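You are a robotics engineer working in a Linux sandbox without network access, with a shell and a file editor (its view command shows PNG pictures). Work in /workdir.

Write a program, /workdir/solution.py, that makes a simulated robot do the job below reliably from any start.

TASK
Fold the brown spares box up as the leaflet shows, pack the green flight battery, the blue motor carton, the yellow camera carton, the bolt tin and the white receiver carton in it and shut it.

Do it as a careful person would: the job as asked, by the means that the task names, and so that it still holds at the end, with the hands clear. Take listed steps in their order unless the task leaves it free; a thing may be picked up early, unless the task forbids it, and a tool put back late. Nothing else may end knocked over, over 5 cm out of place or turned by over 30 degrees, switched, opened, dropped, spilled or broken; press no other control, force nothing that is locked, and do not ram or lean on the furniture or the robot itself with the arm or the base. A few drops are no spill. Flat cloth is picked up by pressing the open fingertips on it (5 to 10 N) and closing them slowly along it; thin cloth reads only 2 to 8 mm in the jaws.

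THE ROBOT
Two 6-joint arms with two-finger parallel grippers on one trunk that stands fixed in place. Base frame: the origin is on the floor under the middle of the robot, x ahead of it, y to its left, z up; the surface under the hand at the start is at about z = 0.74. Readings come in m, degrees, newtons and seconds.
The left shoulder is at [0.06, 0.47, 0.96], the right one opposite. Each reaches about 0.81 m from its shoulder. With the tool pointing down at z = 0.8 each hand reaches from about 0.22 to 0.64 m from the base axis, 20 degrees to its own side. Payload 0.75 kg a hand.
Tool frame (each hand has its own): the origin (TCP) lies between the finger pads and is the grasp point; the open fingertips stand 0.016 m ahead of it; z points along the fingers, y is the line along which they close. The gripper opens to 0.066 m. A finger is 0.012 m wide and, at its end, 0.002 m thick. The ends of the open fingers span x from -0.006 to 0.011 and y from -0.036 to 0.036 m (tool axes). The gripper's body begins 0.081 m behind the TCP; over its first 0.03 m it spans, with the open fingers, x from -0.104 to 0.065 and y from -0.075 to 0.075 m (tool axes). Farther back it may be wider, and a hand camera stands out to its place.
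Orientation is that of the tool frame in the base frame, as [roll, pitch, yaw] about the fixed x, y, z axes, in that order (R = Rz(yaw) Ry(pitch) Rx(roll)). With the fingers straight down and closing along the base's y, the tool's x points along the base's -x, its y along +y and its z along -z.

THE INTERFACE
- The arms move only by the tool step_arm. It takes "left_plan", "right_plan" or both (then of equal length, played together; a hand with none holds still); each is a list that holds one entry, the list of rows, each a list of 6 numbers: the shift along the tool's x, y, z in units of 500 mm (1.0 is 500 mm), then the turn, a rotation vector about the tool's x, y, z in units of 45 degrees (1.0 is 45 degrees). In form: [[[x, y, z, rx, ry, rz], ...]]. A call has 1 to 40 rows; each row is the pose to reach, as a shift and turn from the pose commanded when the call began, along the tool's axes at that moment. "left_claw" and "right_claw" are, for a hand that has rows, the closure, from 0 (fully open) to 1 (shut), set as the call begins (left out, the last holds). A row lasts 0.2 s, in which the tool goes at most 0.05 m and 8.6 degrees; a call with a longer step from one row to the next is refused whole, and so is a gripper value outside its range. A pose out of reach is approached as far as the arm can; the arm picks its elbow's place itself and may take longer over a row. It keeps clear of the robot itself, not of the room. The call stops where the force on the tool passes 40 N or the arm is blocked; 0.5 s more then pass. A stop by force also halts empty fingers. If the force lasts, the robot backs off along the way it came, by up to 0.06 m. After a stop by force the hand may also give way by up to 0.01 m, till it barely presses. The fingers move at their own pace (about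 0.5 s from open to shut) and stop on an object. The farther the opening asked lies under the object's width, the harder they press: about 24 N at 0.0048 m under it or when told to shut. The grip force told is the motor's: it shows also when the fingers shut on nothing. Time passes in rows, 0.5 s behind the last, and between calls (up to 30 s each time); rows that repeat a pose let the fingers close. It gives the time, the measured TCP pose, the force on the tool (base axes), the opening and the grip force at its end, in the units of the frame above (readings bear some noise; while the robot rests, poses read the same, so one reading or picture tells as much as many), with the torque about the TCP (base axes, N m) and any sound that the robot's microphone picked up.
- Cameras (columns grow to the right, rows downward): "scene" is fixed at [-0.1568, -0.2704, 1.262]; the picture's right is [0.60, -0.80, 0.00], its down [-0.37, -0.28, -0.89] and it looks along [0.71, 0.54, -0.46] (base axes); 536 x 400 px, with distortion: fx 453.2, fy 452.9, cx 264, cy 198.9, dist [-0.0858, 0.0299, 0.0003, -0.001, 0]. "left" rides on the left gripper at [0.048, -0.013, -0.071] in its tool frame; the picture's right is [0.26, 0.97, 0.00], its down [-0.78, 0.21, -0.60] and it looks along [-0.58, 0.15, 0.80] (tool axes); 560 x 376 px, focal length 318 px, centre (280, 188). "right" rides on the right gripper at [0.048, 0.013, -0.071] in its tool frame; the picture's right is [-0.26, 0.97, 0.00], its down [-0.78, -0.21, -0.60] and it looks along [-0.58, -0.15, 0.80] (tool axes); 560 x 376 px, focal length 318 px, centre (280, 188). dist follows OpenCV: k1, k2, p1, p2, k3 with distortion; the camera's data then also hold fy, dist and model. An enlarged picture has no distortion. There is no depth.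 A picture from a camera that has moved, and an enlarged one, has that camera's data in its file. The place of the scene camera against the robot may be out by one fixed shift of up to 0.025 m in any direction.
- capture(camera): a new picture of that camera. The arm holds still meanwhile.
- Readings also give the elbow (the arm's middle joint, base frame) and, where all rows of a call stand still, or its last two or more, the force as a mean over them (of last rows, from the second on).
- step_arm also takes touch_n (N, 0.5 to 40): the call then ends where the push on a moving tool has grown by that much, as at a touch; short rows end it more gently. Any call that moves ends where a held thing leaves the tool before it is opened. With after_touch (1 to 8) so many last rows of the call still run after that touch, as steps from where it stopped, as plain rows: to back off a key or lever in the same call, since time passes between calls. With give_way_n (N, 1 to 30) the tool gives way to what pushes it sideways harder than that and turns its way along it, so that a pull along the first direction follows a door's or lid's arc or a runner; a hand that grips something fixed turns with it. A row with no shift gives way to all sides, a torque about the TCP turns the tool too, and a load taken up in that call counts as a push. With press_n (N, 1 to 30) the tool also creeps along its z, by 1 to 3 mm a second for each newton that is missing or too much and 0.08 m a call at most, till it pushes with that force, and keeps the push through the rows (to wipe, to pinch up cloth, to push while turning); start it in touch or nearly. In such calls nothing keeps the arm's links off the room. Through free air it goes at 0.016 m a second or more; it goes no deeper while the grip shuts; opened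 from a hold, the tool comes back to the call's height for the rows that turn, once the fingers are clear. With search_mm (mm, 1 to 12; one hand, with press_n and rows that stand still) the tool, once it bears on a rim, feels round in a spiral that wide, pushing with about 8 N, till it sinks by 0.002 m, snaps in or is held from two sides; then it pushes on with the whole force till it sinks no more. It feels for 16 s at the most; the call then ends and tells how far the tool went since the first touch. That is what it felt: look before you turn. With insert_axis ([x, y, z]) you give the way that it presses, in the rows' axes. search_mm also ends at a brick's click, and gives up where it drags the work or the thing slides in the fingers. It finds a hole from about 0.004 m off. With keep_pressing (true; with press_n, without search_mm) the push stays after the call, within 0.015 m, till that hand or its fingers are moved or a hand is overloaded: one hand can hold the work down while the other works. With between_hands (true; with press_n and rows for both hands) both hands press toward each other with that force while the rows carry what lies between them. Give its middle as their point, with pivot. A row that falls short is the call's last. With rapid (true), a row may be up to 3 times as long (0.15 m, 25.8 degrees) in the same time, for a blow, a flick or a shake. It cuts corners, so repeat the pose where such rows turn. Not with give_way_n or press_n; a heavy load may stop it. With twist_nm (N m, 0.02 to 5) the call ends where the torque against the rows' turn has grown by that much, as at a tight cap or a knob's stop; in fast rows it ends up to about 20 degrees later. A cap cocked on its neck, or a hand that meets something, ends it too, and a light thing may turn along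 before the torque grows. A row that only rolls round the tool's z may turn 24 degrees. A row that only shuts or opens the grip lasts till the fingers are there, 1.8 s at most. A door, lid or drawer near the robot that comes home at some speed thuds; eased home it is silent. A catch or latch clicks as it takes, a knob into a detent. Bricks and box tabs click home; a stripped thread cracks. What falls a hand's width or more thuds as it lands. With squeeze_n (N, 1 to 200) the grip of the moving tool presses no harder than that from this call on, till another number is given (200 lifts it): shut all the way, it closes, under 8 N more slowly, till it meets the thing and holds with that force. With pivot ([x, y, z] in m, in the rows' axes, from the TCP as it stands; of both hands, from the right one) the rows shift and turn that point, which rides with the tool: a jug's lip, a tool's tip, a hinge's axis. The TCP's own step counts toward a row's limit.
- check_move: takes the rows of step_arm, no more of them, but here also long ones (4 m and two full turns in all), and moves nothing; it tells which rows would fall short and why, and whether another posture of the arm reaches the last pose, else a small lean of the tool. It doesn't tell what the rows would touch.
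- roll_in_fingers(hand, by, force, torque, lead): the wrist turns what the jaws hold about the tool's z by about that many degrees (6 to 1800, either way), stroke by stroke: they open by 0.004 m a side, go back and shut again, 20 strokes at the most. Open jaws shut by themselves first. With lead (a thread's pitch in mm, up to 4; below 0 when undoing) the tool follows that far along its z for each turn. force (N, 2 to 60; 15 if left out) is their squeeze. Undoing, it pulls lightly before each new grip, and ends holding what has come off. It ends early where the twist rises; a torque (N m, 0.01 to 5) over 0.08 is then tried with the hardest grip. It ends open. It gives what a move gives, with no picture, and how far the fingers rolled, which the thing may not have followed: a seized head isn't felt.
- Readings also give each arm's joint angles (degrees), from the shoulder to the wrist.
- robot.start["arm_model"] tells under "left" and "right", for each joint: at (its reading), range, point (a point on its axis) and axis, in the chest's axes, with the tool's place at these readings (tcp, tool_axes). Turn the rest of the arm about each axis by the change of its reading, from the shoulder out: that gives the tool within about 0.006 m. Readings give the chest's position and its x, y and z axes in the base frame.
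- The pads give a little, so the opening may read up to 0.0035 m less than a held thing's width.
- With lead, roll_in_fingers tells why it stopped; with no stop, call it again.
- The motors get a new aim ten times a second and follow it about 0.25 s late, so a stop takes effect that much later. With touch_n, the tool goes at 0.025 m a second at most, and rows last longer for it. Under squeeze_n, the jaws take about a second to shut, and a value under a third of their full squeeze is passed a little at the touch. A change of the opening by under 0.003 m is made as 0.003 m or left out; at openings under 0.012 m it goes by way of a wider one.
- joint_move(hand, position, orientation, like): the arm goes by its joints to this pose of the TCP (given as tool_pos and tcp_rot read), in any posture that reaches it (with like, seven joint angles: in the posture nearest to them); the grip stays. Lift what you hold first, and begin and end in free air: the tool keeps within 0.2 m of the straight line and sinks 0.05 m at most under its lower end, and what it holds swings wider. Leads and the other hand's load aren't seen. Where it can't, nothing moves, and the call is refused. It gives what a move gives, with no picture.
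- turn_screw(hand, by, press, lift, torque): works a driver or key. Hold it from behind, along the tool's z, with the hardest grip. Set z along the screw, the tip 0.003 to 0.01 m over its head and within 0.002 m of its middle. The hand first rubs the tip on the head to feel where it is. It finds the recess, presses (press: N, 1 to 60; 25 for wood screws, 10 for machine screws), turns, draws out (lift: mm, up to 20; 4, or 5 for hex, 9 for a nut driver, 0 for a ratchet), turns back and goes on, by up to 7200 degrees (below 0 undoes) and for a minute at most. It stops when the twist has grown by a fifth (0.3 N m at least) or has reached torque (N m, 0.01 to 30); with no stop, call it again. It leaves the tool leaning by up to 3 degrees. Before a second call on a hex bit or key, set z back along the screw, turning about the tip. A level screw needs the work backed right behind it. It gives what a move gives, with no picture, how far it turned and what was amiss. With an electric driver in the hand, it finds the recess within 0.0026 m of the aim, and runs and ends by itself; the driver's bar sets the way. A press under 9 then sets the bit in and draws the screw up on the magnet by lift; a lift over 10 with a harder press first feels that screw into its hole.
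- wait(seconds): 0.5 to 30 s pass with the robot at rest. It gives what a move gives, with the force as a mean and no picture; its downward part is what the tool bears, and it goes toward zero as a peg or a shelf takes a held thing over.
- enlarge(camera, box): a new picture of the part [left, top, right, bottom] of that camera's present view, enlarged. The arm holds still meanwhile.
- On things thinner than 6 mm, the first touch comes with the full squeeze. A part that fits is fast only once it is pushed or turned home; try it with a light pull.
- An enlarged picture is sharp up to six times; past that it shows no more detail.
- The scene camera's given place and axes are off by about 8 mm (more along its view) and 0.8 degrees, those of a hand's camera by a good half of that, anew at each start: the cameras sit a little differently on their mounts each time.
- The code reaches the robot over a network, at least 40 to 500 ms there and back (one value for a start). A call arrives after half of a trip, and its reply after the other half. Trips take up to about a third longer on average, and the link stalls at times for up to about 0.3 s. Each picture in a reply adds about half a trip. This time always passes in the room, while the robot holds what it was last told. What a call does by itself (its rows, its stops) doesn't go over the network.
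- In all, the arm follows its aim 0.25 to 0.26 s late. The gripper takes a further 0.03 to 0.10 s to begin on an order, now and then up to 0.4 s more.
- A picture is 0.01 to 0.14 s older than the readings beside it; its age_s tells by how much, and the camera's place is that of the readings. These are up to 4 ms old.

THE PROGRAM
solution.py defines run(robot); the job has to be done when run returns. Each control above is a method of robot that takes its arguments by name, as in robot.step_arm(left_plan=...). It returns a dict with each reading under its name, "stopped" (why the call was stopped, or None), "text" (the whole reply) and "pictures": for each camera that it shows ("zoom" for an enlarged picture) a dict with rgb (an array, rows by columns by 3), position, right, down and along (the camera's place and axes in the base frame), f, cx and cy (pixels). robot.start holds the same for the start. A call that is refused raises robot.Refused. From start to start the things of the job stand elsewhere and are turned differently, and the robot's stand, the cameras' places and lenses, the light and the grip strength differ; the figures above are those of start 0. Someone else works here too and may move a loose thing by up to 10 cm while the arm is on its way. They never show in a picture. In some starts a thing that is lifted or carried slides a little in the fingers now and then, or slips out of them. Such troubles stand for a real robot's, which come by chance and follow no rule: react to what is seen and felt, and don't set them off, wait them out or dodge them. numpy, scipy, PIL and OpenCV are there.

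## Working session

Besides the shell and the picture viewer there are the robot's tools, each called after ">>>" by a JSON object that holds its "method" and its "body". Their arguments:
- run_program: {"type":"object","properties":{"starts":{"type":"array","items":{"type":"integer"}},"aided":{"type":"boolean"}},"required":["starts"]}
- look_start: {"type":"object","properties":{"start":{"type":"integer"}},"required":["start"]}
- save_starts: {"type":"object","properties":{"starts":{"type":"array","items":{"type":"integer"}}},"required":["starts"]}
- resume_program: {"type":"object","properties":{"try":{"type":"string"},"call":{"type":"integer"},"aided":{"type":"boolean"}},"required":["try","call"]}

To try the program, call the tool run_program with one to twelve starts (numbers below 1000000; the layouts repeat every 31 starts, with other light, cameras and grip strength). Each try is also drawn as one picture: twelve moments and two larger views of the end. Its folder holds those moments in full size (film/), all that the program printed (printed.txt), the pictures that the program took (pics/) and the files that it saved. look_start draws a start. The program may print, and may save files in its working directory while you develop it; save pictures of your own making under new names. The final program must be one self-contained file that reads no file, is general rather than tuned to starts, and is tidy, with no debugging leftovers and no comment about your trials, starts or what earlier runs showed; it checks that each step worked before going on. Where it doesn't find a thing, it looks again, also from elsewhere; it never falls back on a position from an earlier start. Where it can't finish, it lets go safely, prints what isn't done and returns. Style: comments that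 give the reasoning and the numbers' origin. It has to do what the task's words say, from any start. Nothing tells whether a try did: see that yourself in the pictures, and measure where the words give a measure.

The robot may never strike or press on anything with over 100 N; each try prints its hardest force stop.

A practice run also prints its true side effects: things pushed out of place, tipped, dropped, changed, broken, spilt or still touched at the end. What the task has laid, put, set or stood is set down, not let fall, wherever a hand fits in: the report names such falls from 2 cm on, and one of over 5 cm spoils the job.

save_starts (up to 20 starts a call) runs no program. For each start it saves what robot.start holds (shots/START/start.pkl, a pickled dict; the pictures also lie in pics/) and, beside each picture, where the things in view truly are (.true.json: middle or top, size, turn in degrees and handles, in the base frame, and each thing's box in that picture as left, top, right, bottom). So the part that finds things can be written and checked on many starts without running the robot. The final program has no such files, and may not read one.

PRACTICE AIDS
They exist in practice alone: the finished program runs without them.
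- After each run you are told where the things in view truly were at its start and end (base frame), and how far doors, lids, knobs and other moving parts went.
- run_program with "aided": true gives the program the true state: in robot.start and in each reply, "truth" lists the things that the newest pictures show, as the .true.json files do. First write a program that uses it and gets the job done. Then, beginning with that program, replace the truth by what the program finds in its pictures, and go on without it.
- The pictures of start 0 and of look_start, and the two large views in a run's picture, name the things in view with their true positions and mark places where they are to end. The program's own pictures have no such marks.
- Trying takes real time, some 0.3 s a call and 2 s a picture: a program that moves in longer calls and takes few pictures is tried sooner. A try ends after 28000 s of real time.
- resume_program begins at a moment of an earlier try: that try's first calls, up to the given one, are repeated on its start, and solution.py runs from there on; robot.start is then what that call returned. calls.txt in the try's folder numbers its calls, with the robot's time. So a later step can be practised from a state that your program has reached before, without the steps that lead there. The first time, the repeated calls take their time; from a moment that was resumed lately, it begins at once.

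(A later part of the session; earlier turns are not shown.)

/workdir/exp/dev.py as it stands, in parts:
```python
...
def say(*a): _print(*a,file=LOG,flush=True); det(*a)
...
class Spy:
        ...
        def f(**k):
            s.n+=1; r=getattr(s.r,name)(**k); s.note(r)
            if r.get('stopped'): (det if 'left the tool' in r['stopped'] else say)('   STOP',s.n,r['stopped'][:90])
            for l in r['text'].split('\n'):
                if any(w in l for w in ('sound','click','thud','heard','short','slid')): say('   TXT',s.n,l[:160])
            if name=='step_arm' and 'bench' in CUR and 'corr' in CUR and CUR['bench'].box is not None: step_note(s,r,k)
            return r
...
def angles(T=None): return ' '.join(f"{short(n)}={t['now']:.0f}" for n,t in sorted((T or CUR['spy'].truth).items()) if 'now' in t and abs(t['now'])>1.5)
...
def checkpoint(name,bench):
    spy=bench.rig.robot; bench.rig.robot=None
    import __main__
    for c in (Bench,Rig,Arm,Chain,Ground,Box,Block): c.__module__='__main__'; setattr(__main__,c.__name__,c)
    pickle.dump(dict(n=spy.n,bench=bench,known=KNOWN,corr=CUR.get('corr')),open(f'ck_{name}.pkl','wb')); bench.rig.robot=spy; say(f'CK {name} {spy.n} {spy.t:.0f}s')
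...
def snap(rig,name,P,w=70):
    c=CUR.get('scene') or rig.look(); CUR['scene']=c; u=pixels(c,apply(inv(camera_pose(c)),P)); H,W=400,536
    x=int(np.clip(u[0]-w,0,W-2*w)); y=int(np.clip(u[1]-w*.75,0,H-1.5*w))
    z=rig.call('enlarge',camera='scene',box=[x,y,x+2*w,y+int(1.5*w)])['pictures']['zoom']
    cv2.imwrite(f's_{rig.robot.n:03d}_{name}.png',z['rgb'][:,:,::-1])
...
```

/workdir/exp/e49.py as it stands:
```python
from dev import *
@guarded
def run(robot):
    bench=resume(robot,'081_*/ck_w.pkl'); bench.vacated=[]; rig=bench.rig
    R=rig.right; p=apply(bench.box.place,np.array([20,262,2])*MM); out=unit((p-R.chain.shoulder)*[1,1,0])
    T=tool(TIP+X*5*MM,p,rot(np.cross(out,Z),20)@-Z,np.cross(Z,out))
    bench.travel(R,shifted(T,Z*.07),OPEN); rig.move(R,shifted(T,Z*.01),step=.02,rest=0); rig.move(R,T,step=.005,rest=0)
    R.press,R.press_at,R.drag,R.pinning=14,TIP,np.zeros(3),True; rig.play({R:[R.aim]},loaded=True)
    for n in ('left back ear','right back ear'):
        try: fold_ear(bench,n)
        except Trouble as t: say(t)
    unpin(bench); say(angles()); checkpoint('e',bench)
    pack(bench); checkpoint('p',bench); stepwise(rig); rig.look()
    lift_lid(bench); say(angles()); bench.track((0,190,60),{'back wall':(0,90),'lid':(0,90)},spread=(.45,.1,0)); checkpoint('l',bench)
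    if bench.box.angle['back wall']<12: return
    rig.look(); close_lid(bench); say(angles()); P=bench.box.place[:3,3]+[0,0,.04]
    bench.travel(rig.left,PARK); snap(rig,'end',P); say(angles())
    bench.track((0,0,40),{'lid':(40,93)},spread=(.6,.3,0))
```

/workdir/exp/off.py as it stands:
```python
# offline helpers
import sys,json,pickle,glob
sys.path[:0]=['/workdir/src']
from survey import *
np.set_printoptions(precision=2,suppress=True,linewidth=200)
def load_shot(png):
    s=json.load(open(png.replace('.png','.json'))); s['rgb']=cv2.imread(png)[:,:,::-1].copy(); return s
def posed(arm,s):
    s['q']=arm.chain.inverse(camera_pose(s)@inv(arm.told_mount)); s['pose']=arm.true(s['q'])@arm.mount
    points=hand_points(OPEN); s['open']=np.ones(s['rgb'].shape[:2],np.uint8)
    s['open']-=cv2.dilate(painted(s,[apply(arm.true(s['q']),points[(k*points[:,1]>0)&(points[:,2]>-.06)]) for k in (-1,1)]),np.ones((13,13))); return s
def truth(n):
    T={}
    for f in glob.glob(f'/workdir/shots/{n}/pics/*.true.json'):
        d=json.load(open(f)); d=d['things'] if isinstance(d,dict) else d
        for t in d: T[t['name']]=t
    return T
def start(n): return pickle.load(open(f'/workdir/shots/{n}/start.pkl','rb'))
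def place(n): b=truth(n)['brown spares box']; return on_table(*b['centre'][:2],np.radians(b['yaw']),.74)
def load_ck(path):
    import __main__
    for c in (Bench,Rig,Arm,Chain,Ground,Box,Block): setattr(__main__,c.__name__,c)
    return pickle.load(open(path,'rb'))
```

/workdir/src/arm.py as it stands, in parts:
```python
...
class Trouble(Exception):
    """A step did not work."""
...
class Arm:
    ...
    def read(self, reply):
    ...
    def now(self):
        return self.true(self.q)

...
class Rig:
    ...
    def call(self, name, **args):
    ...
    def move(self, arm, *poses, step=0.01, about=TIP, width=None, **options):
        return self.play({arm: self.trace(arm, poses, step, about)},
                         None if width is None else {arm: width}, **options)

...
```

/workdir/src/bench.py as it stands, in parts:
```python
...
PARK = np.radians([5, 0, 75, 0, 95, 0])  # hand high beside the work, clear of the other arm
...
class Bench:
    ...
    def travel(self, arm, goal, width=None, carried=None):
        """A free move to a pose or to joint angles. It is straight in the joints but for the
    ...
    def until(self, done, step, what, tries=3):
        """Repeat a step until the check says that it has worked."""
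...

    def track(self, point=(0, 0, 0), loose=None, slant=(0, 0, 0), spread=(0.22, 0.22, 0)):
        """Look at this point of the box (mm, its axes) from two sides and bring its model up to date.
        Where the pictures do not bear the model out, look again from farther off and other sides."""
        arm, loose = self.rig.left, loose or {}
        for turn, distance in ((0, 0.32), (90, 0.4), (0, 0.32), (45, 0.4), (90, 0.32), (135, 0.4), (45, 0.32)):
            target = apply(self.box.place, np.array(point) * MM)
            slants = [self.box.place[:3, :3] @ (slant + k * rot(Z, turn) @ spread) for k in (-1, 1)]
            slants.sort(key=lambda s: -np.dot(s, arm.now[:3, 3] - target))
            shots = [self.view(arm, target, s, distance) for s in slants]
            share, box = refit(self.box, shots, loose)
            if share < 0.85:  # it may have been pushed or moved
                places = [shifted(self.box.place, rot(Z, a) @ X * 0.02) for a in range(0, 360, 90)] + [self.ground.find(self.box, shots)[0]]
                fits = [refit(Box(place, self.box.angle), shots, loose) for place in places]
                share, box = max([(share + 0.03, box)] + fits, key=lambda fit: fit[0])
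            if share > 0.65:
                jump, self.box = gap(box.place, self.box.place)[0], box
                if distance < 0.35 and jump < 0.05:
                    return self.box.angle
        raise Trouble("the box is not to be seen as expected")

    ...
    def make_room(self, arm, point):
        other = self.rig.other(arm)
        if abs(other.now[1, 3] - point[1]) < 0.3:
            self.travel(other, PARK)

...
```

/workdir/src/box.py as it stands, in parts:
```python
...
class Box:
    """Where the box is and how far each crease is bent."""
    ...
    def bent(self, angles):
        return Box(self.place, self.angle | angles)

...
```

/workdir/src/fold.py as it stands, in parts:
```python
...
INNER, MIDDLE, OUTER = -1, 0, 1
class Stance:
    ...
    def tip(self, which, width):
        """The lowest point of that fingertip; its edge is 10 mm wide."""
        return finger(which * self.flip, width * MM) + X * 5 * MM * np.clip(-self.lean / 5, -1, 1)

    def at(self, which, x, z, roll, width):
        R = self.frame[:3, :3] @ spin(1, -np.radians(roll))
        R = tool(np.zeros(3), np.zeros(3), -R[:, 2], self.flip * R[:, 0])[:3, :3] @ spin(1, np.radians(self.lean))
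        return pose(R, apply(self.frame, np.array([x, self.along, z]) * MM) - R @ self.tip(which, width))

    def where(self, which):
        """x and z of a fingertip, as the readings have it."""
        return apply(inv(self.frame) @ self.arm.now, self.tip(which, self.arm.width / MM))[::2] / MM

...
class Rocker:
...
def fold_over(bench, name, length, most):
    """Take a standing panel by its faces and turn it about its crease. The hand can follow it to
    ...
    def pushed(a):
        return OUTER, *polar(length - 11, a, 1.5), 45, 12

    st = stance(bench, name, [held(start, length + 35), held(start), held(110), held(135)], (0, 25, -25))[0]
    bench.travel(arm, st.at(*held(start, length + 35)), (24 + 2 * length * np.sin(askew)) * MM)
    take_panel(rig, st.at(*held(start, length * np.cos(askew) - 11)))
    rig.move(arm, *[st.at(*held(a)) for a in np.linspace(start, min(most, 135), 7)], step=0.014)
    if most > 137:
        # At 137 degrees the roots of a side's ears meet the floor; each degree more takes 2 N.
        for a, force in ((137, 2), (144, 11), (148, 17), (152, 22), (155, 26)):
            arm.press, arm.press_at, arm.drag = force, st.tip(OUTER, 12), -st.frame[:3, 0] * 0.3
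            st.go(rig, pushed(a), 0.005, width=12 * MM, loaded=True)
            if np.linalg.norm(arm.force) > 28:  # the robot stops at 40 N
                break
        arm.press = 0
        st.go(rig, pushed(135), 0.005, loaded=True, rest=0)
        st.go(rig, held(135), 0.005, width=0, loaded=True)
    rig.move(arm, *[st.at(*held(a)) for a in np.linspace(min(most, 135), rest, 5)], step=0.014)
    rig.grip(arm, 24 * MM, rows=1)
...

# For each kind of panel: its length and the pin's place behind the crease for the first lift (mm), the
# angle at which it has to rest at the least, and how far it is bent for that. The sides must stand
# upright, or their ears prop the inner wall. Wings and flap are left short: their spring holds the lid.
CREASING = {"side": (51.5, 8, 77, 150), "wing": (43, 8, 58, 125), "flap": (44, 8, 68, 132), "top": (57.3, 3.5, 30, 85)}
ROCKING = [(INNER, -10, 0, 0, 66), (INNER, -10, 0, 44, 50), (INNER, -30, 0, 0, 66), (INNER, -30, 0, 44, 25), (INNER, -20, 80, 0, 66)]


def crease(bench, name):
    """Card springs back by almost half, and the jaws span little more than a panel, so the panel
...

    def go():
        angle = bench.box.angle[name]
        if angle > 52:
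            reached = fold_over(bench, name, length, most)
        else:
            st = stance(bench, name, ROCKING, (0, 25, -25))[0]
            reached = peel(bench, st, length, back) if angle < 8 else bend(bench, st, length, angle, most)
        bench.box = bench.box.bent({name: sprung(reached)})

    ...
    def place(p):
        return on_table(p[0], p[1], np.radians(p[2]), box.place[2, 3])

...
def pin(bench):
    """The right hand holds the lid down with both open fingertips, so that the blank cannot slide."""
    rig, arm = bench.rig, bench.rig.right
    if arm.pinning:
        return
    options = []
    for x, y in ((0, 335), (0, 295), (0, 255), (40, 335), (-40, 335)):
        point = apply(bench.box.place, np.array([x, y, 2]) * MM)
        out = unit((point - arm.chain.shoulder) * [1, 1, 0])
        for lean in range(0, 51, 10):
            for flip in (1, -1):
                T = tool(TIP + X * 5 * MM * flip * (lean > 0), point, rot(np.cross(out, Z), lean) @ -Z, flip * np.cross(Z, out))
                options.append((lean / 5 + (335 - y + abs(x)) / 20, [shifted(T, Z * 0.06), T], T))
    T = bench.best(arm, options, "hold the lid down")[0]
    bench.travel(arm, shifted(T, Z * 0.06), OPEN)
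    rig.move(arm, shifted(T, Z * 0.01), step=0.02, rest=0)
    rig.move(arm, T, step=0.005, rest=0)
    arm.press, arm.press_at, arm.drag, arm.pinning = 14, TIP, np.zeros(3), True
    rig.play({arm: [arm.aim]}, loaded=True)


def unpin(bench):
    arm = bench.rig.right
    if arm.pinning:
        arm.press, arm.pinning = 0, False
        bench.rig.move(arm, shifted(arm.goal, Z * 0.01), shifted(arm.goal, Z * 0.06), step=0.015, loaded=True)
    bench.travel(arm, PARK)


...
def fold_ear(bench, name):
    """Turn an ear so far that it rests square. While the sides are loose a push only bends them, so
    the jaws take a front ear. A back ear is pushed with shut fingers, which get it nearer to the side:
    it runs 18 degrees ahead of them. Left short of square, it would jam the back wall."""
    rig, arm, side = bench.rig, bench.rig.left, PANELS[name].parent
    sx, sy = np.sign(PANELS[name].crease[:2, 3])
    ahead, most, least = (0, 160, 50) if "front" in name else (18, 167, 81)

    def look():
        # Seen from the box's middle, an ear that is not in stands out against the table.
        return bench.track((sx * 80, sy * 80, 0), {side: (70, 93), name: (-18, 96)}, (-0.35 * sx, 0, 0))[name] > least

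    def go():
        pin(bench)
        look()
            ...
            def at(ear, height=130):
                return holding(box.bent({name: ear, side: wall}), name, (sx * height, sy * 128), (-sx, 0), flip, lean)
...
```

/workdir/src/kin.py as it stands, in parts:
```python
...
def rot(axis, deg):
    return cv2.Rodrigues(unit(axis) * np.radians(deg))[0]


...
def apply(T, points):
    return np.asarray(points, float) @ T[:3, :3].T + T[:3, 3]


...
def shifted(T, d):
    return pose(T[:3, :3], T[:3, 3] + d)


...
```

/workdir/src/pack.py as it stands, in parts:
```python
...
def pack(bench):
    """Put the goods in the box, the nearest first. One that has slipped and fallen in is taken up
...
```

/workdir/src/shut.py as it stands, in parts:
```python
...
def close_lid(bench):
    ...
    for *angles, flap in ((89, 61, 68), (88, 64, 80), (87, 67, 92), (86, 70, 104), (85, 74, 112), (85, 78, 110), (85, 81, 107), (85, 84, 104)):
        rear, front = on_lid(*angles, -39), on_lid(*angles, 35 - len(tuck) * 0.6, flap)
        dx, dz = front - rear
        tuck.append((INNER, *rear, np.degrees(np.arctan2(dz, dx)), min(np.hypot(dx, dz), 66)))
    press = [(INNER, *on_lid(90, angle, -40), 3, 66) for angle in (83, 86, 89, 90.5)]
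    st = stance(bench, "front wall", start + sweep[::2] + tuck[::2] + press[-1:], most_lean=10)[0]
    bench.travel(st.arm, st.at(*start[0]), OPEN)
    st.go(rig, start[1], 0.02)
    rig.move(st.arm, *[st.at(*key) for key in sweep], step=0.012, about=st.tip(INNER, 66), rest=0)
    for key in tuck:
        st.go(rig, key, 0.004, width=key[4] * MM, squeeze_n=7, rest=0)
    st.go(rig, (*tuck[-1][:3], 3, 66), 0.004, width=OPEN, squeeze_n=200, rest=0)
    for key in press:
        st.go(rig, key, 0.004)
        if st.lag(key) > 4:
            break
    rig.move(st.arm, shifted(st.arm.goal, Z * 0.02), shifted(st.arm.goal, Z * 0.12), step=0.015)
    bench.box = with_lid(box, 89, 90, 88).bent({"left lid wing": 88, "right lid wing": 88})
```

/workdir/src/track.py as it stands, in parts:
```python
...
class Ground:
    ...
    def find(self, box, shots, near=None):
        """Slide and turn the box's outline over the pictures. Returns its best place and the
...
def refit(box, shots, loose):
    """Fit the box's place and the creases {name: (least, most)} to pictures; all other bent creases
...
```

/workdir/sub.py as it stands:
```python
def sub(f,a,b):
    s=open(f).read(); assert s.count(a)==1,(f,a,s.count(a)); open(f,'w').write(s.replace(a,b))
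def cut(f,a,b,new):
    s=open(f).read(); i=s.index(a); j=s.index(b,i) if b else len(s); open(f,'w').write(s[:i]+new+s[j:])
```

>>> {"method": "resume_program", "body": {"try": "081_start24", "call": 569, "aided": true}}

```text
start 24: the program ran to its end; ended at 1069 s after 3 calls; force stops 0; side effects: none; picture: runs/085_start24/film.png
truly, at the start (base frame, m): brown spares box middle [0.415, 0.201, 0.741], turned 169.0 degrees; green flight battery middle [0.404, -0.264, 0.76], turned 88.0 degrees; brown spares box inside top [0.415, 0.199, 0.743], turned 169.0 degrees; blue motor carton middle [0.533, -0.286, 0.759], turned 89.0 degrees; yellow camera carton middle [0.471, -0.231, 0.759], turned 80.0 degrees; bolt tin middle [0.346, -0.213, 0.756], turned 85.0 degrees; white receiver carton middle [0.297, -0.273, 0.756], turned 79.0 degrees; picking board middle [0.419, -0.253, 0.743], turned 85.0 degrees; brown spares box lid flap middle [0.353, -0.13, 0.741], turned to 0.0 degrees (shut 90.0, open 0.0); brown spares box back wall middle [0.393, 0.085, 0.741], turned to -0.0 degrees (shut 90.0, open 0.0); brown spares box right back ear middle [0.274, 0.108, 0.741], turned to 0.0 degrees (shut 90.0, open 0.0); brown spares box left lid wing middle [0.482, -0.048, 0.741], turned to 0.0 degrees (shut 90.0, open 0.0); brown spares box lid middle [0.373, -0.025, 0.741], turned to 0.0 degrees (shut 90.0, open 0.0); brown spares box right side middle [0.295, 0.223, 0.741], turned to 0.0 degrees (shut 90.0, open 0.0); brown spares box right lid wing middle [0.262, -0.007, 0.741], turned to 0.0 degrees (shut 90.0, open 0.0); brown spares box left back ear middle [0.513, 0.064, 0.741], turned to 0.0 degrees (shut 90.0, open 0.0)
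truly, at the end (base frame, m): brown spares box middle [0.413, 0.338, 0.742], turned 174.0 degrees; green flight battery middle [0.404, -0.264, 0.76], turned 88.0 degrees; brown spares box inside top [0.413, 0.336, 0.743], turned 174.0 degrees; blue motor carton middle [0.533, -0.286, 0.759], turned 89.0 degrees; yellow camera carton middle [0.471, -0.231, 0.759], turned 80.0 degrees; bolt tin middle [0.346, -0.213, 0.756], turned 85.0 degrees; white receiver carton middle [0.297, -0.273, 0.756], turned 79.0 degrees; brown spares box lid flap middle [0.38, 0.018, 0.762], turned to 72.3 degrees (shut 90.0, open 0.0); brown spares box lid middle [0.389, 0.11, 0.741], turned to 0.0 degrees (shut 90.0, open 0.0); brown spares box left lid wing middle [0.487, 0.097, 0.76], turned to 69.7 degrees (shut 90.0, open 0.0); brown spares box right lid wing middle [0.29, 0.117, 0.76], turned to 68.7 degrees (shut 90.0, open 0.0); brown spares box back wall middle [0.401, 0.221, 0.742], turned to -0.0 degrees (shut 90.0, open 0.0); brown spares box left back ear middle [0.472, 0.237, 0.768], turned to 77.3 degrees (shut 90.0, open 0.0); brown spares box right back ear middle [0.335, 0.252, 0.767], turned to 79.1 degrees (shut 90.0, open 0.0); brown spares box left side middle [0.509, 0.328, 0.767], turned to 88.8 degrees (shut 90.0, open 0.0); brown spares box right side middle [0.316, 0.348, 0.767], turned to 89.5 degrees (shut 90.0, open 0.0)
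truly, parts that move: brown spares box lid flap turns from 90 (shut) to 0 (open) degrees: 0 at the start, 0 to 72.3 on the way, 72.3 at the end; brown spares box back wall turns from 90 (shut) to 0 (open) degrees: -0 at the start, -0 to -0 on the way, -0 at the end; brown spares box right back ear turns from 90 (shut) to 0 (open) degrees: 0 at the start, 0 to 79.1 on the way, 79.1 at the end; brown spares box left lid wing turns from 90 (shut) to 0 (open) degrees: 0 at the start, 0 to 69.7 on the way, 69.7 at the end; brown spares box lid turns from 90 (shut) to 0 (open) degrees: 0 at the start, 0 to 0 on the way, 0 at the end; brown spares box right side turns from 90 (shut) to 0 (open) degrees: 0 at the start, 0 to 89.5 on the way, 89.5 at the end; brown spares box right lid wing turns from 90 (shut) to 0 (open) degrees: 0 at the start, 0 to 68.7 on the way, 68.7 at the end; brown spares box left back ear turns from 90 (shut) to 0 (open) degrees: 0 at the start, 0 to 77.3 on the way, 77.3 at the end
```

```bash
cd /workdir && cat runs/085_start24/detail.txt | cut -c1-250 | head -12; cat runs/085_start24/printed.txt | head; cat > /tmp/t.py <<'EOF'
exec(open('/workdir/exp/off.py').read())
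bench=load_ck('/workdir/runs/081_start24/ck_w.pkl')['bench']
for a in bench.rig.arms: print(a.lost,np.degrees(a.q),np.degrees(a.aim),a.now[:3,3],a.drift,a.press)
EOF
python3 /tmp/t.py
```

```text
resume 081_start24/ck_w.pkl 0.2
FAILED aceback (most recent call last):
  File "solution.py", line 1987, in run
    try: f(robot)
         ~^^^^^^^
  File "solution.py", line 2004, in run
    bench.travel(R,shifted(T,Z*.07),OPEN); rig.move(R,shifted(T,Z*.01),step=.02,rest=0); rig.move(R,T,step=.005,rest=0)
    ~~~~~~~~~~~~^^^^^^^^^^^^^^^^^^^^^^^^^
  File "solution.py", line 1029, in travel
    rig.swing(arm, *max(ways, key=lambda way: way[0])[1][[3, 15, 18]], width=width)
    ~~~~~~~~~^^^^^^^^^^^^^^^^^^^^^^^^^^^^^^^^^^^^^^^^^^^^^^^^^^^^^^^^^^^^^^^^^^^^^^
  File "solution.py", line 415, in swing
False [ 32.05  19.27  88.99  39.72  53.05 123.97] [ 31.95  19.58  88.8   40.03  53.03 123.8 ] [0.43 0.11 0.96] [0. 0. 0.] 0
True [ 4.36 -1.19 74.07  0.25 95.52 -0.21] [ 4.38 -1.22 74.2   0.25 95.42 -0.2 ] [ 0.44 -0.44  1.15] [0. 0. 0.] 0.0
```

View /workdir/runs/085_start24/film/11_1069s.png

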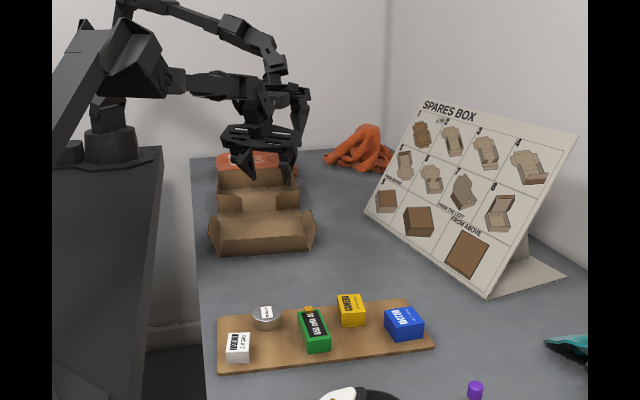

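```bash
cd /workdir && python3 - <<'EOF'
from sub import *
sub('src/fold.py','''    options = []
    for x, y in ((0, 335)''','''    bench.make_room(arm, apply(bench.box.place, Y * 0.29))
    options = []
    for x, y in ((0, 335)''')
sub('exp/e49.py',"    bench.travel(R,shifted","    bench.make_room(R,p); bench.travel(R,shifted")
EOF
./b exp/e49.py
```

```text
(no output)
```

>>> {"method": "resume_program", "body": {"try": "081_start24", "call": 569, "aided": true}}

```text
start 24: the program ran to its end; ended at 1600 s after 264 calls; force stops 1, the hardest at 50 N; side effects: spares box lid is still touched; picture: runs/086_start24/film.png
truly, at the start (base frame, m): brown spares box middle [0.415, 0.201, 0.741], turned 169.0 degrees; green flight battery middle [0.404, -0.264, 0.76], turned 88.0 degrees; brown spares box inside top [0.415, 0.199, 0.743], turned 169.0 degrees; blue motor carton middle [0.533, -0.286, 0.759], turned 89.0 degrees; yellow camera carton middle [0.471, -0.231, 0.759], turned 80.0 degrees; bolt tin middle [0.346, -0.213, 0.756], turned 85.0 degrees; white receiver carton middle [0.297, -0.273, 0.756], turned 79.0 degrees; picking board middle [0.419, -0.253, 0.743], turned 85.0 degrees; brown spares box lid flap middle [0.353, -0.13, 0.741], turned to 0.0 degrees (shut 90.0, open 0.0); brown spares box back wall middle [0.393, 0.085, 0.741], turned to -0.0 degrees (shut 90.0, open 0.0); brown spares box right back ear middle [0.274, 0.108, 0.741], turned to 0.0 degrees (shut 90.0, open 0.0); brown spares box left lid wing middle [0.482, -0.048, 0.741], turned to 0.0 degrees (shut 90.0, open 0.0); brown spares box lid middle [0.373, -0.025, 0.741], turned to 0.0 degrees (shut 90.0, open 0.0); brown spares box right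 side middle [0.295, 0.223, 0.741], turned to 0.0 degrees (shut 90.0, open 0.0); brown spares box right lid wing middle [0.262, -0.007, 0.741], turned to 0.0 degrees (shut 90.0, open 0.0); brown spares box left back ear middle [0.513, 0.064, 0.741], turned to 0.0 degrees (shut 90.0, open 0.0)
truly, at the end (base frame, m): brown spares box middle [0.413, 0.351, 0.741], turned 175.0 degrees; green flight battery middle [0.386, 0.391, 0.757], turned -5.0 degrees; brown spares box inside top [0.413, 0.35, 0.743], turned 175.0 degrees; blue motor carton middle [0.462, 0.376, 0.756], turned -5.0 degrees; yellow camera carton middle [0.412, 0.316, 0.756], turned -5.0 degrees; bolt tin middle [0.356, 0.329, 0.753], turned 80.0 degrees; white receiver carton middle [0.466, 0.31, 0.753], turned 175.0 degrees; brown spares box lid flap middle [0.417, 0.396, 0.912], turned to 72.5 degrees (shut 90.0, open 0.0); brown spares box lid middle [0.41, 0.319, 0.857], turned to 41.5 degrees (shut 90.0, open 0.0); brown spares box left lid wing middle [0.511, 0.325, 0.847], turned to 64.4 degrees (shut 90.0, open 0.0); brown spares box right lid wing middle [0.311, 0.344, 0.847], turned to 63.3 degrees (shut 90.0, open 0.0); brown spares box wall top middle [0.421, 0.44, 0.793], turned to 80.7 degrees (shut 90.0, open 0.0); brown spares box inner wall middle [0.421, 0.436, 0.769], turned to 98.3 degrees (shut 90.0, open 0.0); brown spares box front wall middle [0.421, 0.443, 0.767], turned to 89.5 degrees (shut 90.0, open 0.0); brown spares box left side middle [0.51, 0.342, 0.767], turned to 88.4 degrees (shut 90.0, open 0.0); brown spares box right side middle [0.316, 0.36, 0.767], turned to 88.5 degrees (shut 90.0, open 0.0)
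truly, parts that move: brown spares box lid flap turns from 90 (shut) to 0 (open) degrees: 0 at the start, 0 to 83 on the way, 72.5 at the end; brown spares box back wall turns from 90 (shut) to 0 (open) degrees: -0 at the start, -0.1 to 90.5 on the way, 90.5 at the end; brown spares box right back ear turns from 90 (shut) to 0 (open) degrees: 0 at the start, 0 to 94.1 on the way, 89.4 at the end; brown spares box left lid wing turns from 90 (shut) to 0 (open) degrees: 0 at the start, 0 to 69.7 on the way, 64.4 at the end; brown spares box lid turns from 90 (shut) to 0 (open) degrees: 0 at the start, -0.6 to 41.5 on the way, 41.5 at the end; brown spares box right side turns from 90 (shut) to 0 (open) degrees: 0 at the start, 0 to 89.5 on the way, 88.5 at the end; brown spares box right lid wing turns from 90 (shut) to 0 (open) degrees: 0 at the start, 0 to 68.7 on the way, 63.3 at the end; brown spares box left back ear turns from 90 (shut) to 0 (open) degrees: 0 at the start, 0 to 90 on the way, 90 at the end
```

```bash
cd /workdir; W=140 ./lg 086 24 | grep -E "CK|PRINT|STOP|WITH|FAIL|BE |BW|=" | cut -c1-130 | tail -22; W=260 ./dt 086 24 | awk '/CK p/{f=1} f' | grep -v -E "swing|best" | sed -E 's/\[-?[0-9.]+ (-?[0-9.]+) (-?[0-9.]+)\] \[-?[0-9.]+ (-?[0-9.]+) (-?[0-9.]+)\] w/(\1 \2) (\3 \4) w/; s/\. / /g; s/\.\]/]/; s/ (FW|IW|WT|RFE|LFE|LS|RS)=[0-9]+//g; s/ l [a-z_<]+//' | cut -c1-170 | head -50
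```

```text
 579 1081s fit 0.87 e -1,-1,-0.7 @412,345,174 LS 90/89 LBE 94/77
 586 1100s fit 0.93 e -0,-1,-0.6 @411,344,174 LS 90/89 LBE 97/85
 590 1107s fit 1.06 e -1,-1,-0.5 @412,344,174 RS 90/90 RBE 78/79
 597 1131s fit 1.07 e -1,-1,-0.5 @411,344,174 RS 90/90? RBE 85/86
FW=90 IW=98 LBE=85 LLW=70 LS=89 RBE=85 RS=89 WT=81
CK e 599 1139s
CK p 800 1543s
BW=25 LBE=85 LLW=70 LS=89 LF=73 RBE=85 RLW=69 RS=89
 819 1576s fit 1.00 e -2,-1,-1.0 @412,348,174 BW 27/25 L -3/-1
CK l 819 1576s
 STOP 833 row 2 (left hand):  50 N 
FAILED )
CK p 800 1543s
 803 1550s (293.1 23.2) (338.8 18.3) w=45.9 g=0 F=[-0 1 4] | LBE=85 LLW=70 LF=72 RBE=85 RLW=69 @412,338,1,174
 804 1551s (318.6 20.2) (320.5 20.) w=1.9 g=25 F=[1 -1 8] | LBE=85 LLW=70 LF=83 RBE=85 RLW=69 @413,342,1,174
 805 1553s (300.8 98.9) (302.6 99.2) w=1.9 g=25 F=[-9 9 -4] | BW=9 LBE=85 LLW=70 L=8 LF=80 RBE=85 RLW=69 @414,345,6,174
 806 1555s (278.1 155.2) (279.9 155.7) w=1.9 g=25 F=[-9 10 -1] | BW=13 LBE=85 LLW=70 L=11 LF=76 RBE=85 RLW=69 @414,354,15,175
 807 1556s (256.7 199.8) (258.4 200.6) w=1.9 g=25 F=[-9 8 -1] | BW=13 LBE=84 LLW=70 L=12 LF=76 RBE=85 RLW=69 @417,378,25,174
 808 1558s (217.6 227.7) (219.1 228.8) w=1.9 g=26 F=[-9 7 -2] | BW=28 LBE=84 LLW=70 L=14 LF=72 RBE=85 RLW=69 @420,394,21,174
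 809 1559s (154.7 236.9) (156 238.3) w=1.9 g=25 F=[-10 3 -2] | BW=54 LBE=86 LLW=70 L=13 LF=65 RBE=87 RLW=69 @420,393,10,174
 810 1561s (85.5 229.1) (86.3 230.8) w=1.9 g=25 F=[0 0 4] | BW=78 LBE=89 LLW=70 L=12 LF=64 RBE=89 RLW=69 @420,393,1,174
 811 1563s (179.2 231.3) (180.5 232.6) w=1.9 g=25 F=[-1 -2 -6] | BW=53 LBE=86 LLW=70 L=5 LF=72 RBE=87 RLW=69 @420,393,11,174
 812 1565s (215 201.7) (216.6 202.7) w=1.9 g=25 F=[6 -6 -2] | BW=48 LBE=86 LLW=70 L=3 LF=67 RBE=86 RLW=69 @413,347,5,174
 813 1567s (278.8 134.4) (280.6 135.) w=1.9 g=25 F=[8 -9 -1] | BW=30 LBE=85 LLW=70 LF=74 RBE=85 RLW=69 @412,343,1,175
 814 1569s (260.2 129.5) (298.6 140.4) w=40.0 g=0 F=[7 -7 0] | BW=25 LBE=85 LLW=70 LF=73 RBE=85 RLW=69 @412,342,1,175
 815 1570s (246.4 180.7) (284.9 191.8) w=40.0 g=0 F=[-0 2 -7] | BW=25 LBE=85 LLW=70 LF=73 RBE=85 RLW=69 @412,342,1,175
BW=25 LBE=85 LLW=70 LF=73 RBE=85 RLW=69
 819 1576s fit 1.00 e -2,-1,-1.0 @412,348,174 BW 27/25 L -3/-1
CK l 819 1576s
 822 1584s (246.5 86.3) (311 72.7) w=65.9 g=0 F=[-1 1 4] | BW=25 LBE=85 LLW=70 LF=73 RBE=85 RLW=69 @412,342,1,175
 823 1585s (225.7 89.2) (290.2 75.7) w=65.9 g=0 F=[-12 13 -3] | BW=25 LBE=85 LLW=70 LF=73 RBE=85 RLW=69 @412,342,1,175
 824 1587s (197.6 133.8) (262.5 122.6) w=65.9 g=1 F=[-11 11 -2] | BW=38 LBE=85 LLW=70 LF=72 RBE=85 RLW=69 @412,343,1,175
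 825 1589s (159.9 167.4) (225.3 159.) w=65.9 g=0 F=[-10 9 -0] | BW=50 LBE=86 LLW=70 L=3 LF=72 RBE=87 RLW=69 @412,343,1,175
 826 1590s (112.4 193.9) (178.1 188.4) w=65.9 g=0 F=[-12 8 0] | BW=62 LBE=87 LLW=70 L=6 LF=72 RBE=88 RLW=69 @412,343,1,175
 827 1592s (58.8 207.6) (124.6 204.8) w=65.9 g=0 F=[-12 7 0] | BW=76 LBE=88 LLW=70 L=8 LF=72 RBE=89 RLW=69 @412,343,1,174
 828 1594s (11.7 207.8) (77.6 207.9) w=65.9 g=0 F=[-11 5 1] | BW=88 LBE=89 LLW=70 L=8 LF=72 RBE=89 RLW=69 @412,343,1,174
 829 1595s (-21.1 207.4) (44.6 202.2) w=65.9 g=0 F=[-11 5 -0] | BW=90 LBE=90 LLW=70 L=17 LF=72 RLW=69 @411,348,1,175
 830 1596s (-42.4 201.2) (22.6 190.3) w=65.9 g=0 F=[-1 2 6] | BW=90 LLW=70 L=26 LF=72 RLW=69 @411,348,1,175
 831 1598s (-64.4 191.5) (-0.7 174.8) w=65.9 g=0 F=[-2 1 5] | LLW=70 L=36 LF=72 RLW=69 @411,348,1,175
 832 1599s (-72.4 185.3) (-9.9 164.2) w=65.9 g=0 F=[-2 8 24] | LLW=68 L=41 LF=72 RLW=66 @412,351,1,175
 STOP 833 row 2 (left hand):  50 N 
 833 1600s (-72.4 185.8) (-10.3 163.9) w=65.9 g=0 F=[5 0 2] | LLW=64 L=42 LF=72 RLW=63 @413,351,1,175
FAILED )
 ~^^^^^^^^^^^^^^^^^^^^^^^^^^^^^^^^^^^^^^^^^^^^^^^^^^^^^^^
 File "solution.py", line 401, in move
 return self.play({arm: self.trace(arm, poses, step, about)},
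 ~~~~~~~~~^^^^^^^^^^^^^^^^^^^^^^^^^^^^^^^^^^^^^^^^^^^^
 None if width is None else {arm: width}, **options)
 ^^^^^^^^^^^^^^^^^^^^^^^^^^^^^^^^^^^^^^^^^^^^^^^^^^^
 File "solution.py", line 381, in play
 raise (Slipped if "left the tool" in stopped else Stopped)(stopped)
<run_path>.Stopped: row 2 (left hand):  50 N 
```

```bash
cd /workdir && python3 - <<'EOF'
from sub import *
sub('src/fold.py','''        # At 137 degrees the roots of a side's ears meet the floor; each degree more takes 2 N.
        for a, force in ((137, 2), (144, 11), (148, 17), (152, 22), (155, 26)):
''','''        # At 137 degrees the roots of a side's ears meet the floor; each degree more takes 2 N.
        for a, force in ((137, 2), (144, 11), (148, 17), (152, 22), (155, 26)) if "side" in name else ((137, 0), (most, 1)):
''')
cut('src/fold.py','# For each kind of panel: its length','ROCKING =','''# For each kind of panel: its length and the pin's place behind the crease for the first lift (mm), the
# angle at which it has to rest at the least, and how far it is bent for that. The sides must stand
# upright, or their ears prop the inner wall; so must the wings, or they land on the sides. The flap
# is left short: its spring holds the lid shut.
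CREASING = {"side": (51.5, 8, 77, 150), "wing": (43, 8, 82, 157), "flap": (44, 8, 60, 121), "top": (57.3, 3.5, 30, 85)}
''')
sub('src/fold.py','''    def go():
        angle = bench.box.angle[name]
        if angle > 52:
            reached = fold_over(bench, name, length, most)
''','''    def go():
        nonlocal most
        angle = bench.box.angle[name]
        if angle > 52:
            reached = fold_over(bench, name, length, most)
            most += 5
''')
sub('src/fold.py','(0, 160, 50) if "front" in name else (18, 167, 81)','(0, 160) if "front" in name else (18, 171)')
sub('src/fold.py','ahead, most, least =','ahead, most =')
sub('src/fold.py','(-0.35 * sx, 0, 0))[name] > least','(-0.35 * sx, 0, 0))[name] > 55')
sub('src/fold.py','name: (-18, 96)}','name: (-18, 90)}')
sub('src/bench.py','''slant=(0, 0, 0), spread=(0.22, 0.22, 0)):
        """Look at this point of the box (mm, its axes) from two sides and bring its model up to date.
        Where the pictures do not bear the model out, look again from farther off and other sides."""''','''slant=(0, 0, 0), spread=(0.22, 0.22, 0), or_else=()):
        """Look at this point of the box (mm, its axes) from two sides and bring its model up to date;
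        'or_else' are other angles that it may have. Where the pictures do not bear the model out,
        look again from farther off and other sides."""''')
sub('src/bench.py','''            share, box = refit(self.box, shots, loose)
''','''            share, box = max((refit(self.box.bent(angles), shots, loose) for angles in ({}, *or_else)), key=lambda fit: fit[0])
''')
sub('src/bench.py','''                places = [shifted(self.box.place, rot(Z, a) @ X * 0.02) for a in range(0, 360, 90)] + [self.ground.find(self.box, shots)[0]]
                fits = [refit(Box(place, self.box.angle), shots, loose) for place in places]
''','''                angles = (box if or_else else self.box).angle
                places = [shifted(self.box.place, rot(Z, a) @ X * 0.02) for a in range(0, 360, 90)]
                fits = [refit(Box(place, angles), shots, loose) for place in places + [self.ground.find(Box(places[0], angles), shots)[0]]]
''')
sub('src/shut.py','''    rig.move(st.arm, *[st.at(*key) for key in sweep], step=0.012, about=st.tip(INNER, 66), rest=0)
    for key in tuck:
''','''    for key in sweep:
        st.go(rig, key, 0.01, rest=0, loaded=True)
        if np.linalg.norm(st.where(INNER) - key[1:3]) > 11:
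            raise Trouble("the lid has caught on something")
    for key in tuck:
''')
open('src/shut.py','a').write('''

def shut(bench):
    """Raise the lid and close it. A lid whose flap has not caught springs up, to about 45 degrees at both creases."""
    def slope():
        states = [{"back wall": wall, "lid": lid, "lid flap": flap} for wall, lid, flap in ((0, 0, 66), (25, 0, 66), (45, 45, 66))]
        angle = bench.track((0, 60, 60), {"back wall": (0, 92), "lid": (-3, 93)}, spread=(0.55, 0.15, 0), or_else=states)
        return angle["back wall"] + angle["lid"]

    def go():
        (lift_lid if bench.box.angle["back wall"] < 14 else close_lid)(bench)

    bench.until(lambda: slope() > 176, go, "shut the lid", 7)
''')
EOF
python3 - <<'EOF'
import sys; sys.path.insert(0,'/workdir')
from sub import *
cut('/workdir/exp/e49.py',"    unpin(bench); say",None,'''    unpin(bench); say(angles())
    for n in ('left lid wing','right lid wing'): crease(bench,n)
    checkpoint('e',bench)
    pack(bench); checkpoint('p',bench); CUR['high']=.4
    G=globals(); f=G['close_lid']
    def g(bench): checkpoint('l%d'%rig.robot.n,bench); rig.look(); f(bench); say(angles()); snap(rig,'c',bench.box.place[:3,3]+[0,0,.04])
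    G['close_lid']=g
    try: shut(bench)
    except Trouble as t: say(t)
    bench.travel(rig.left,PARK); rig.call('wait',seconds=10); snap(rig,'end',bench.box.place[:3,3]+[0,0,.04]); say(angles())
''')
sub('/workdir/exp/e49.py',"        try: fold_ear(bench,n)","        bench.box=bench.box.bent({n:78}); bench.until=lambda done,go,*a: (go(),done())\n        try: fold_ear(bench,n); del bench.until")
EOF
sed -i 's/bench.until(lambda: slope() > 176, go, "shut the lid", 7)/bench.until(lambda: slope() > 176, go, "shut the lid", 4)/' src/shut.py; ./b exp/e49.py
```

```text
(no output)
```

>>> {"method": "resume_program", "body": {"try": "081_start24", "call": 569, "aided": true}}

```text
start 24: the program ran to its end; ended at 1889 s after 400 calls; force stops 1, the hardest at 49 N; side effects: none; picture: runs/087_start24/film.png
truly, at the start (base frame, m): brown spares box middle [0.415, 0.201, 0.741], turned 169.0 degrees; green flight battery middle [0.404, -0.264, 0.76], turned 88.0 degrees; brown spares box inside top [0.415, 0.199, 0.743], turned 169.0 degrees; blue motor carton middle [0.533, -0.286, 0.759], turned 89.0 degrees; yellow camera carton middle [0.471, -0.231, 0.759], turned 80.0 degrees; bolt tin middle [0.346, -0.213, 0.756], turned 85.0 degrees; white receiver carton middle [0.297, -0.273, 0.756], turned 79.0 degrees; picking board middle [0.419, -0.253, 0.743], turned 85.0 degrees; brown spares box lid flap middle [0.353, -0.13, 0.741], turned to 0.0 degrees (shut 90.0, open 0.0); brown spares box back wall middle [0.393, 0.085, 0.741], turned to -0.0 degrees (shut 90.0, open 0.0); brown spares box right back ear middle [0.274, 0.108, 0.741], turned to 0.0 degrees (shut 90.0, open 0.0); brown spares box left lid wing middle [0.482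, -0.048, 0.741], turned to 0.0 degrees (shut 90.0, open 0.0); brown spares box lid middle [0.373, -0.025, 0.741], turned to 0.0 degrees (shut 90.0, open 0.0); brown spares box right side middle [0.295, 0.223, 0.741], turned to 0.0 degrees (shut 90.0, open 0.0); brown spares box right lid wing middle [0.262, -0.007, 0.741], turned to 0.0 degrees (shut 90.0, open 0.0); brown spares box left back ear middle [0.513, 0.064, 0.741], turned to 0.0 degrees (shut 90.0, open 0.0)
truly, at the end (base frame, m): brown spares box middle [0.433, 0.385, 0.741], turned -179.0 degrees; green flight battery middle [0.402, 0.421, 0.757], turned -178.0 degrees; bolt tin middle [0.375, 0.355, 0.753], turned 79.0 degrees; brown spares box lid flap middle [0.435, 0.325, 0.954], turned to 62.8 degrees (shut 90.0, open 0.0); brown spares box lid middle [0.436, 0.283, 0.866], turned to 51.9 degrees (shut 90.0, open 0.0); brown spares box left lid wing middle [0.529, 0.305, 0.864], turned to 84.1 degrees (shut 90.0, open 0.0); brown spares box right lid wing middle [0.34, 0.301, 0.864], turned to 80.7 degrees (shut 90.0, open 0.0); brown spares box wall top middle [0.432, 0.474, 0.793], turned to 83.5 degrees (shut 90.0, open 0.0); brown spares box inner wall middle [0.432, 0.47, 0.768], turned to 95.6 degrees (shut 90.0, open 0.0); brown spares box front wall middle [0.432, 0.477, 0.767], turned to 89.5 degrees (shut 90.0, open 0.0); brown spares box right front ear middle [0.364, 0.472, 0.768], turned to 89.9 degrees (shut 90.0, open 0.0); purple antenna middle [0.539, -0.46, 0.773], turned -90.0 degrees; video goggles middle [0.414, -0.49, 0.766], turned -90.0 degrees; purple antenna middle [0.539, -0.52, 0.773], turned -90.0 degrees; brown spares box right side middle [0.336, 0.383, 0.767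], turned to 88.7 degrees (shut 90.0, open 0.0); folded orange t-shirt middle [0.444, 0.586, 0.771], turned -89.0 degrees
truly, parts that move: brown spares box lid flap turns from 90 (shut) to 0 (open) degrees: 0 at the start, 0 to 119.4 on the way, 62.8 at the end; brown spares box back wall turns from 90 (shut) to 0 (open) degrees: -0 at the start, -0.1 to 90.5 on the way, 52.2 at the end; brown spares box right back ear turns from 90 (shut) to 0 (open) degrees: 0 at the start, 0 to 95.1 on the way, 86.3 at the end; brown spares box left lid wing turns from 90 (shut) to 0 (open) degrees: 0 at the start, 0 to 154.1 on the way, 84.1 at the end; brown spares box lid turns from 90 (shut) to 0 (open) degrees: 0 at the start, -0.7 to 87.4 on the way, 51.9 at the end; brown spares box right side turns from 90 (shut) to 0 (open) degrees: 0 at the start, 0 to 89.5 on the way, 88.7 at the end; brown spares box right lid wing turns from 90 (shut) to 0 (open) degrees: 0 at the start, 0 to 152.4 on the way, 80.7 at the end; brown spares box left back ear turns from 90 (shut) to 0 (open) degrees: 0 at the start, 0 to 92.7 on the way, 86.4 at the end
```

```bash
cd /workdir && W=140 ./lg 087 24 | grep -E "CK|PRINT|STOP|WITH|FAIL|BW|=" | tail -60
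```

```text
FW=90 IW=98 LBE=86 LLW=70 LS=89 RBE=86 RS=89 WT=81
CK e 683 1292s
CK p 887 1701s
 898 1732s fit 0.96*4 e -2,-1,-0.5 @416,347,176 BW 25/24 L -2/-1
CK l898 898 1732s
FW=90 IW=98 LLW=87 LS=89 L=69 LF=49 RLW=87 RS=89 WT=81
 933 1794s fit 0.85*9 e -1,4,-0.1 @415,348,176 BW 90/84 L 63/69
CK l933 933 1794s
 STOP 947 row 17 (left hand):  49 N (the reading
 PRINT shut the lid: row 17 (left hand):  49 N 
 WITHDRAW left Stopped('row 17 (left hand):  49 N 
 954 1839s fit 0.82*9 e -0,-2,-1.1 @422,343,173 BW 48/51 L 54/51
CK l954 954 1839s
 PRINT shut the lid: the lid has caught on something
 966 1867s fit 0.64*9 e -2,31,-0.4 @434,358,181 BW 93/52 L 12/52
FW=90 IW=96 LLW=84 L=52 LF=63 RFE=90 RLW=81 RS=89 WT=84
```

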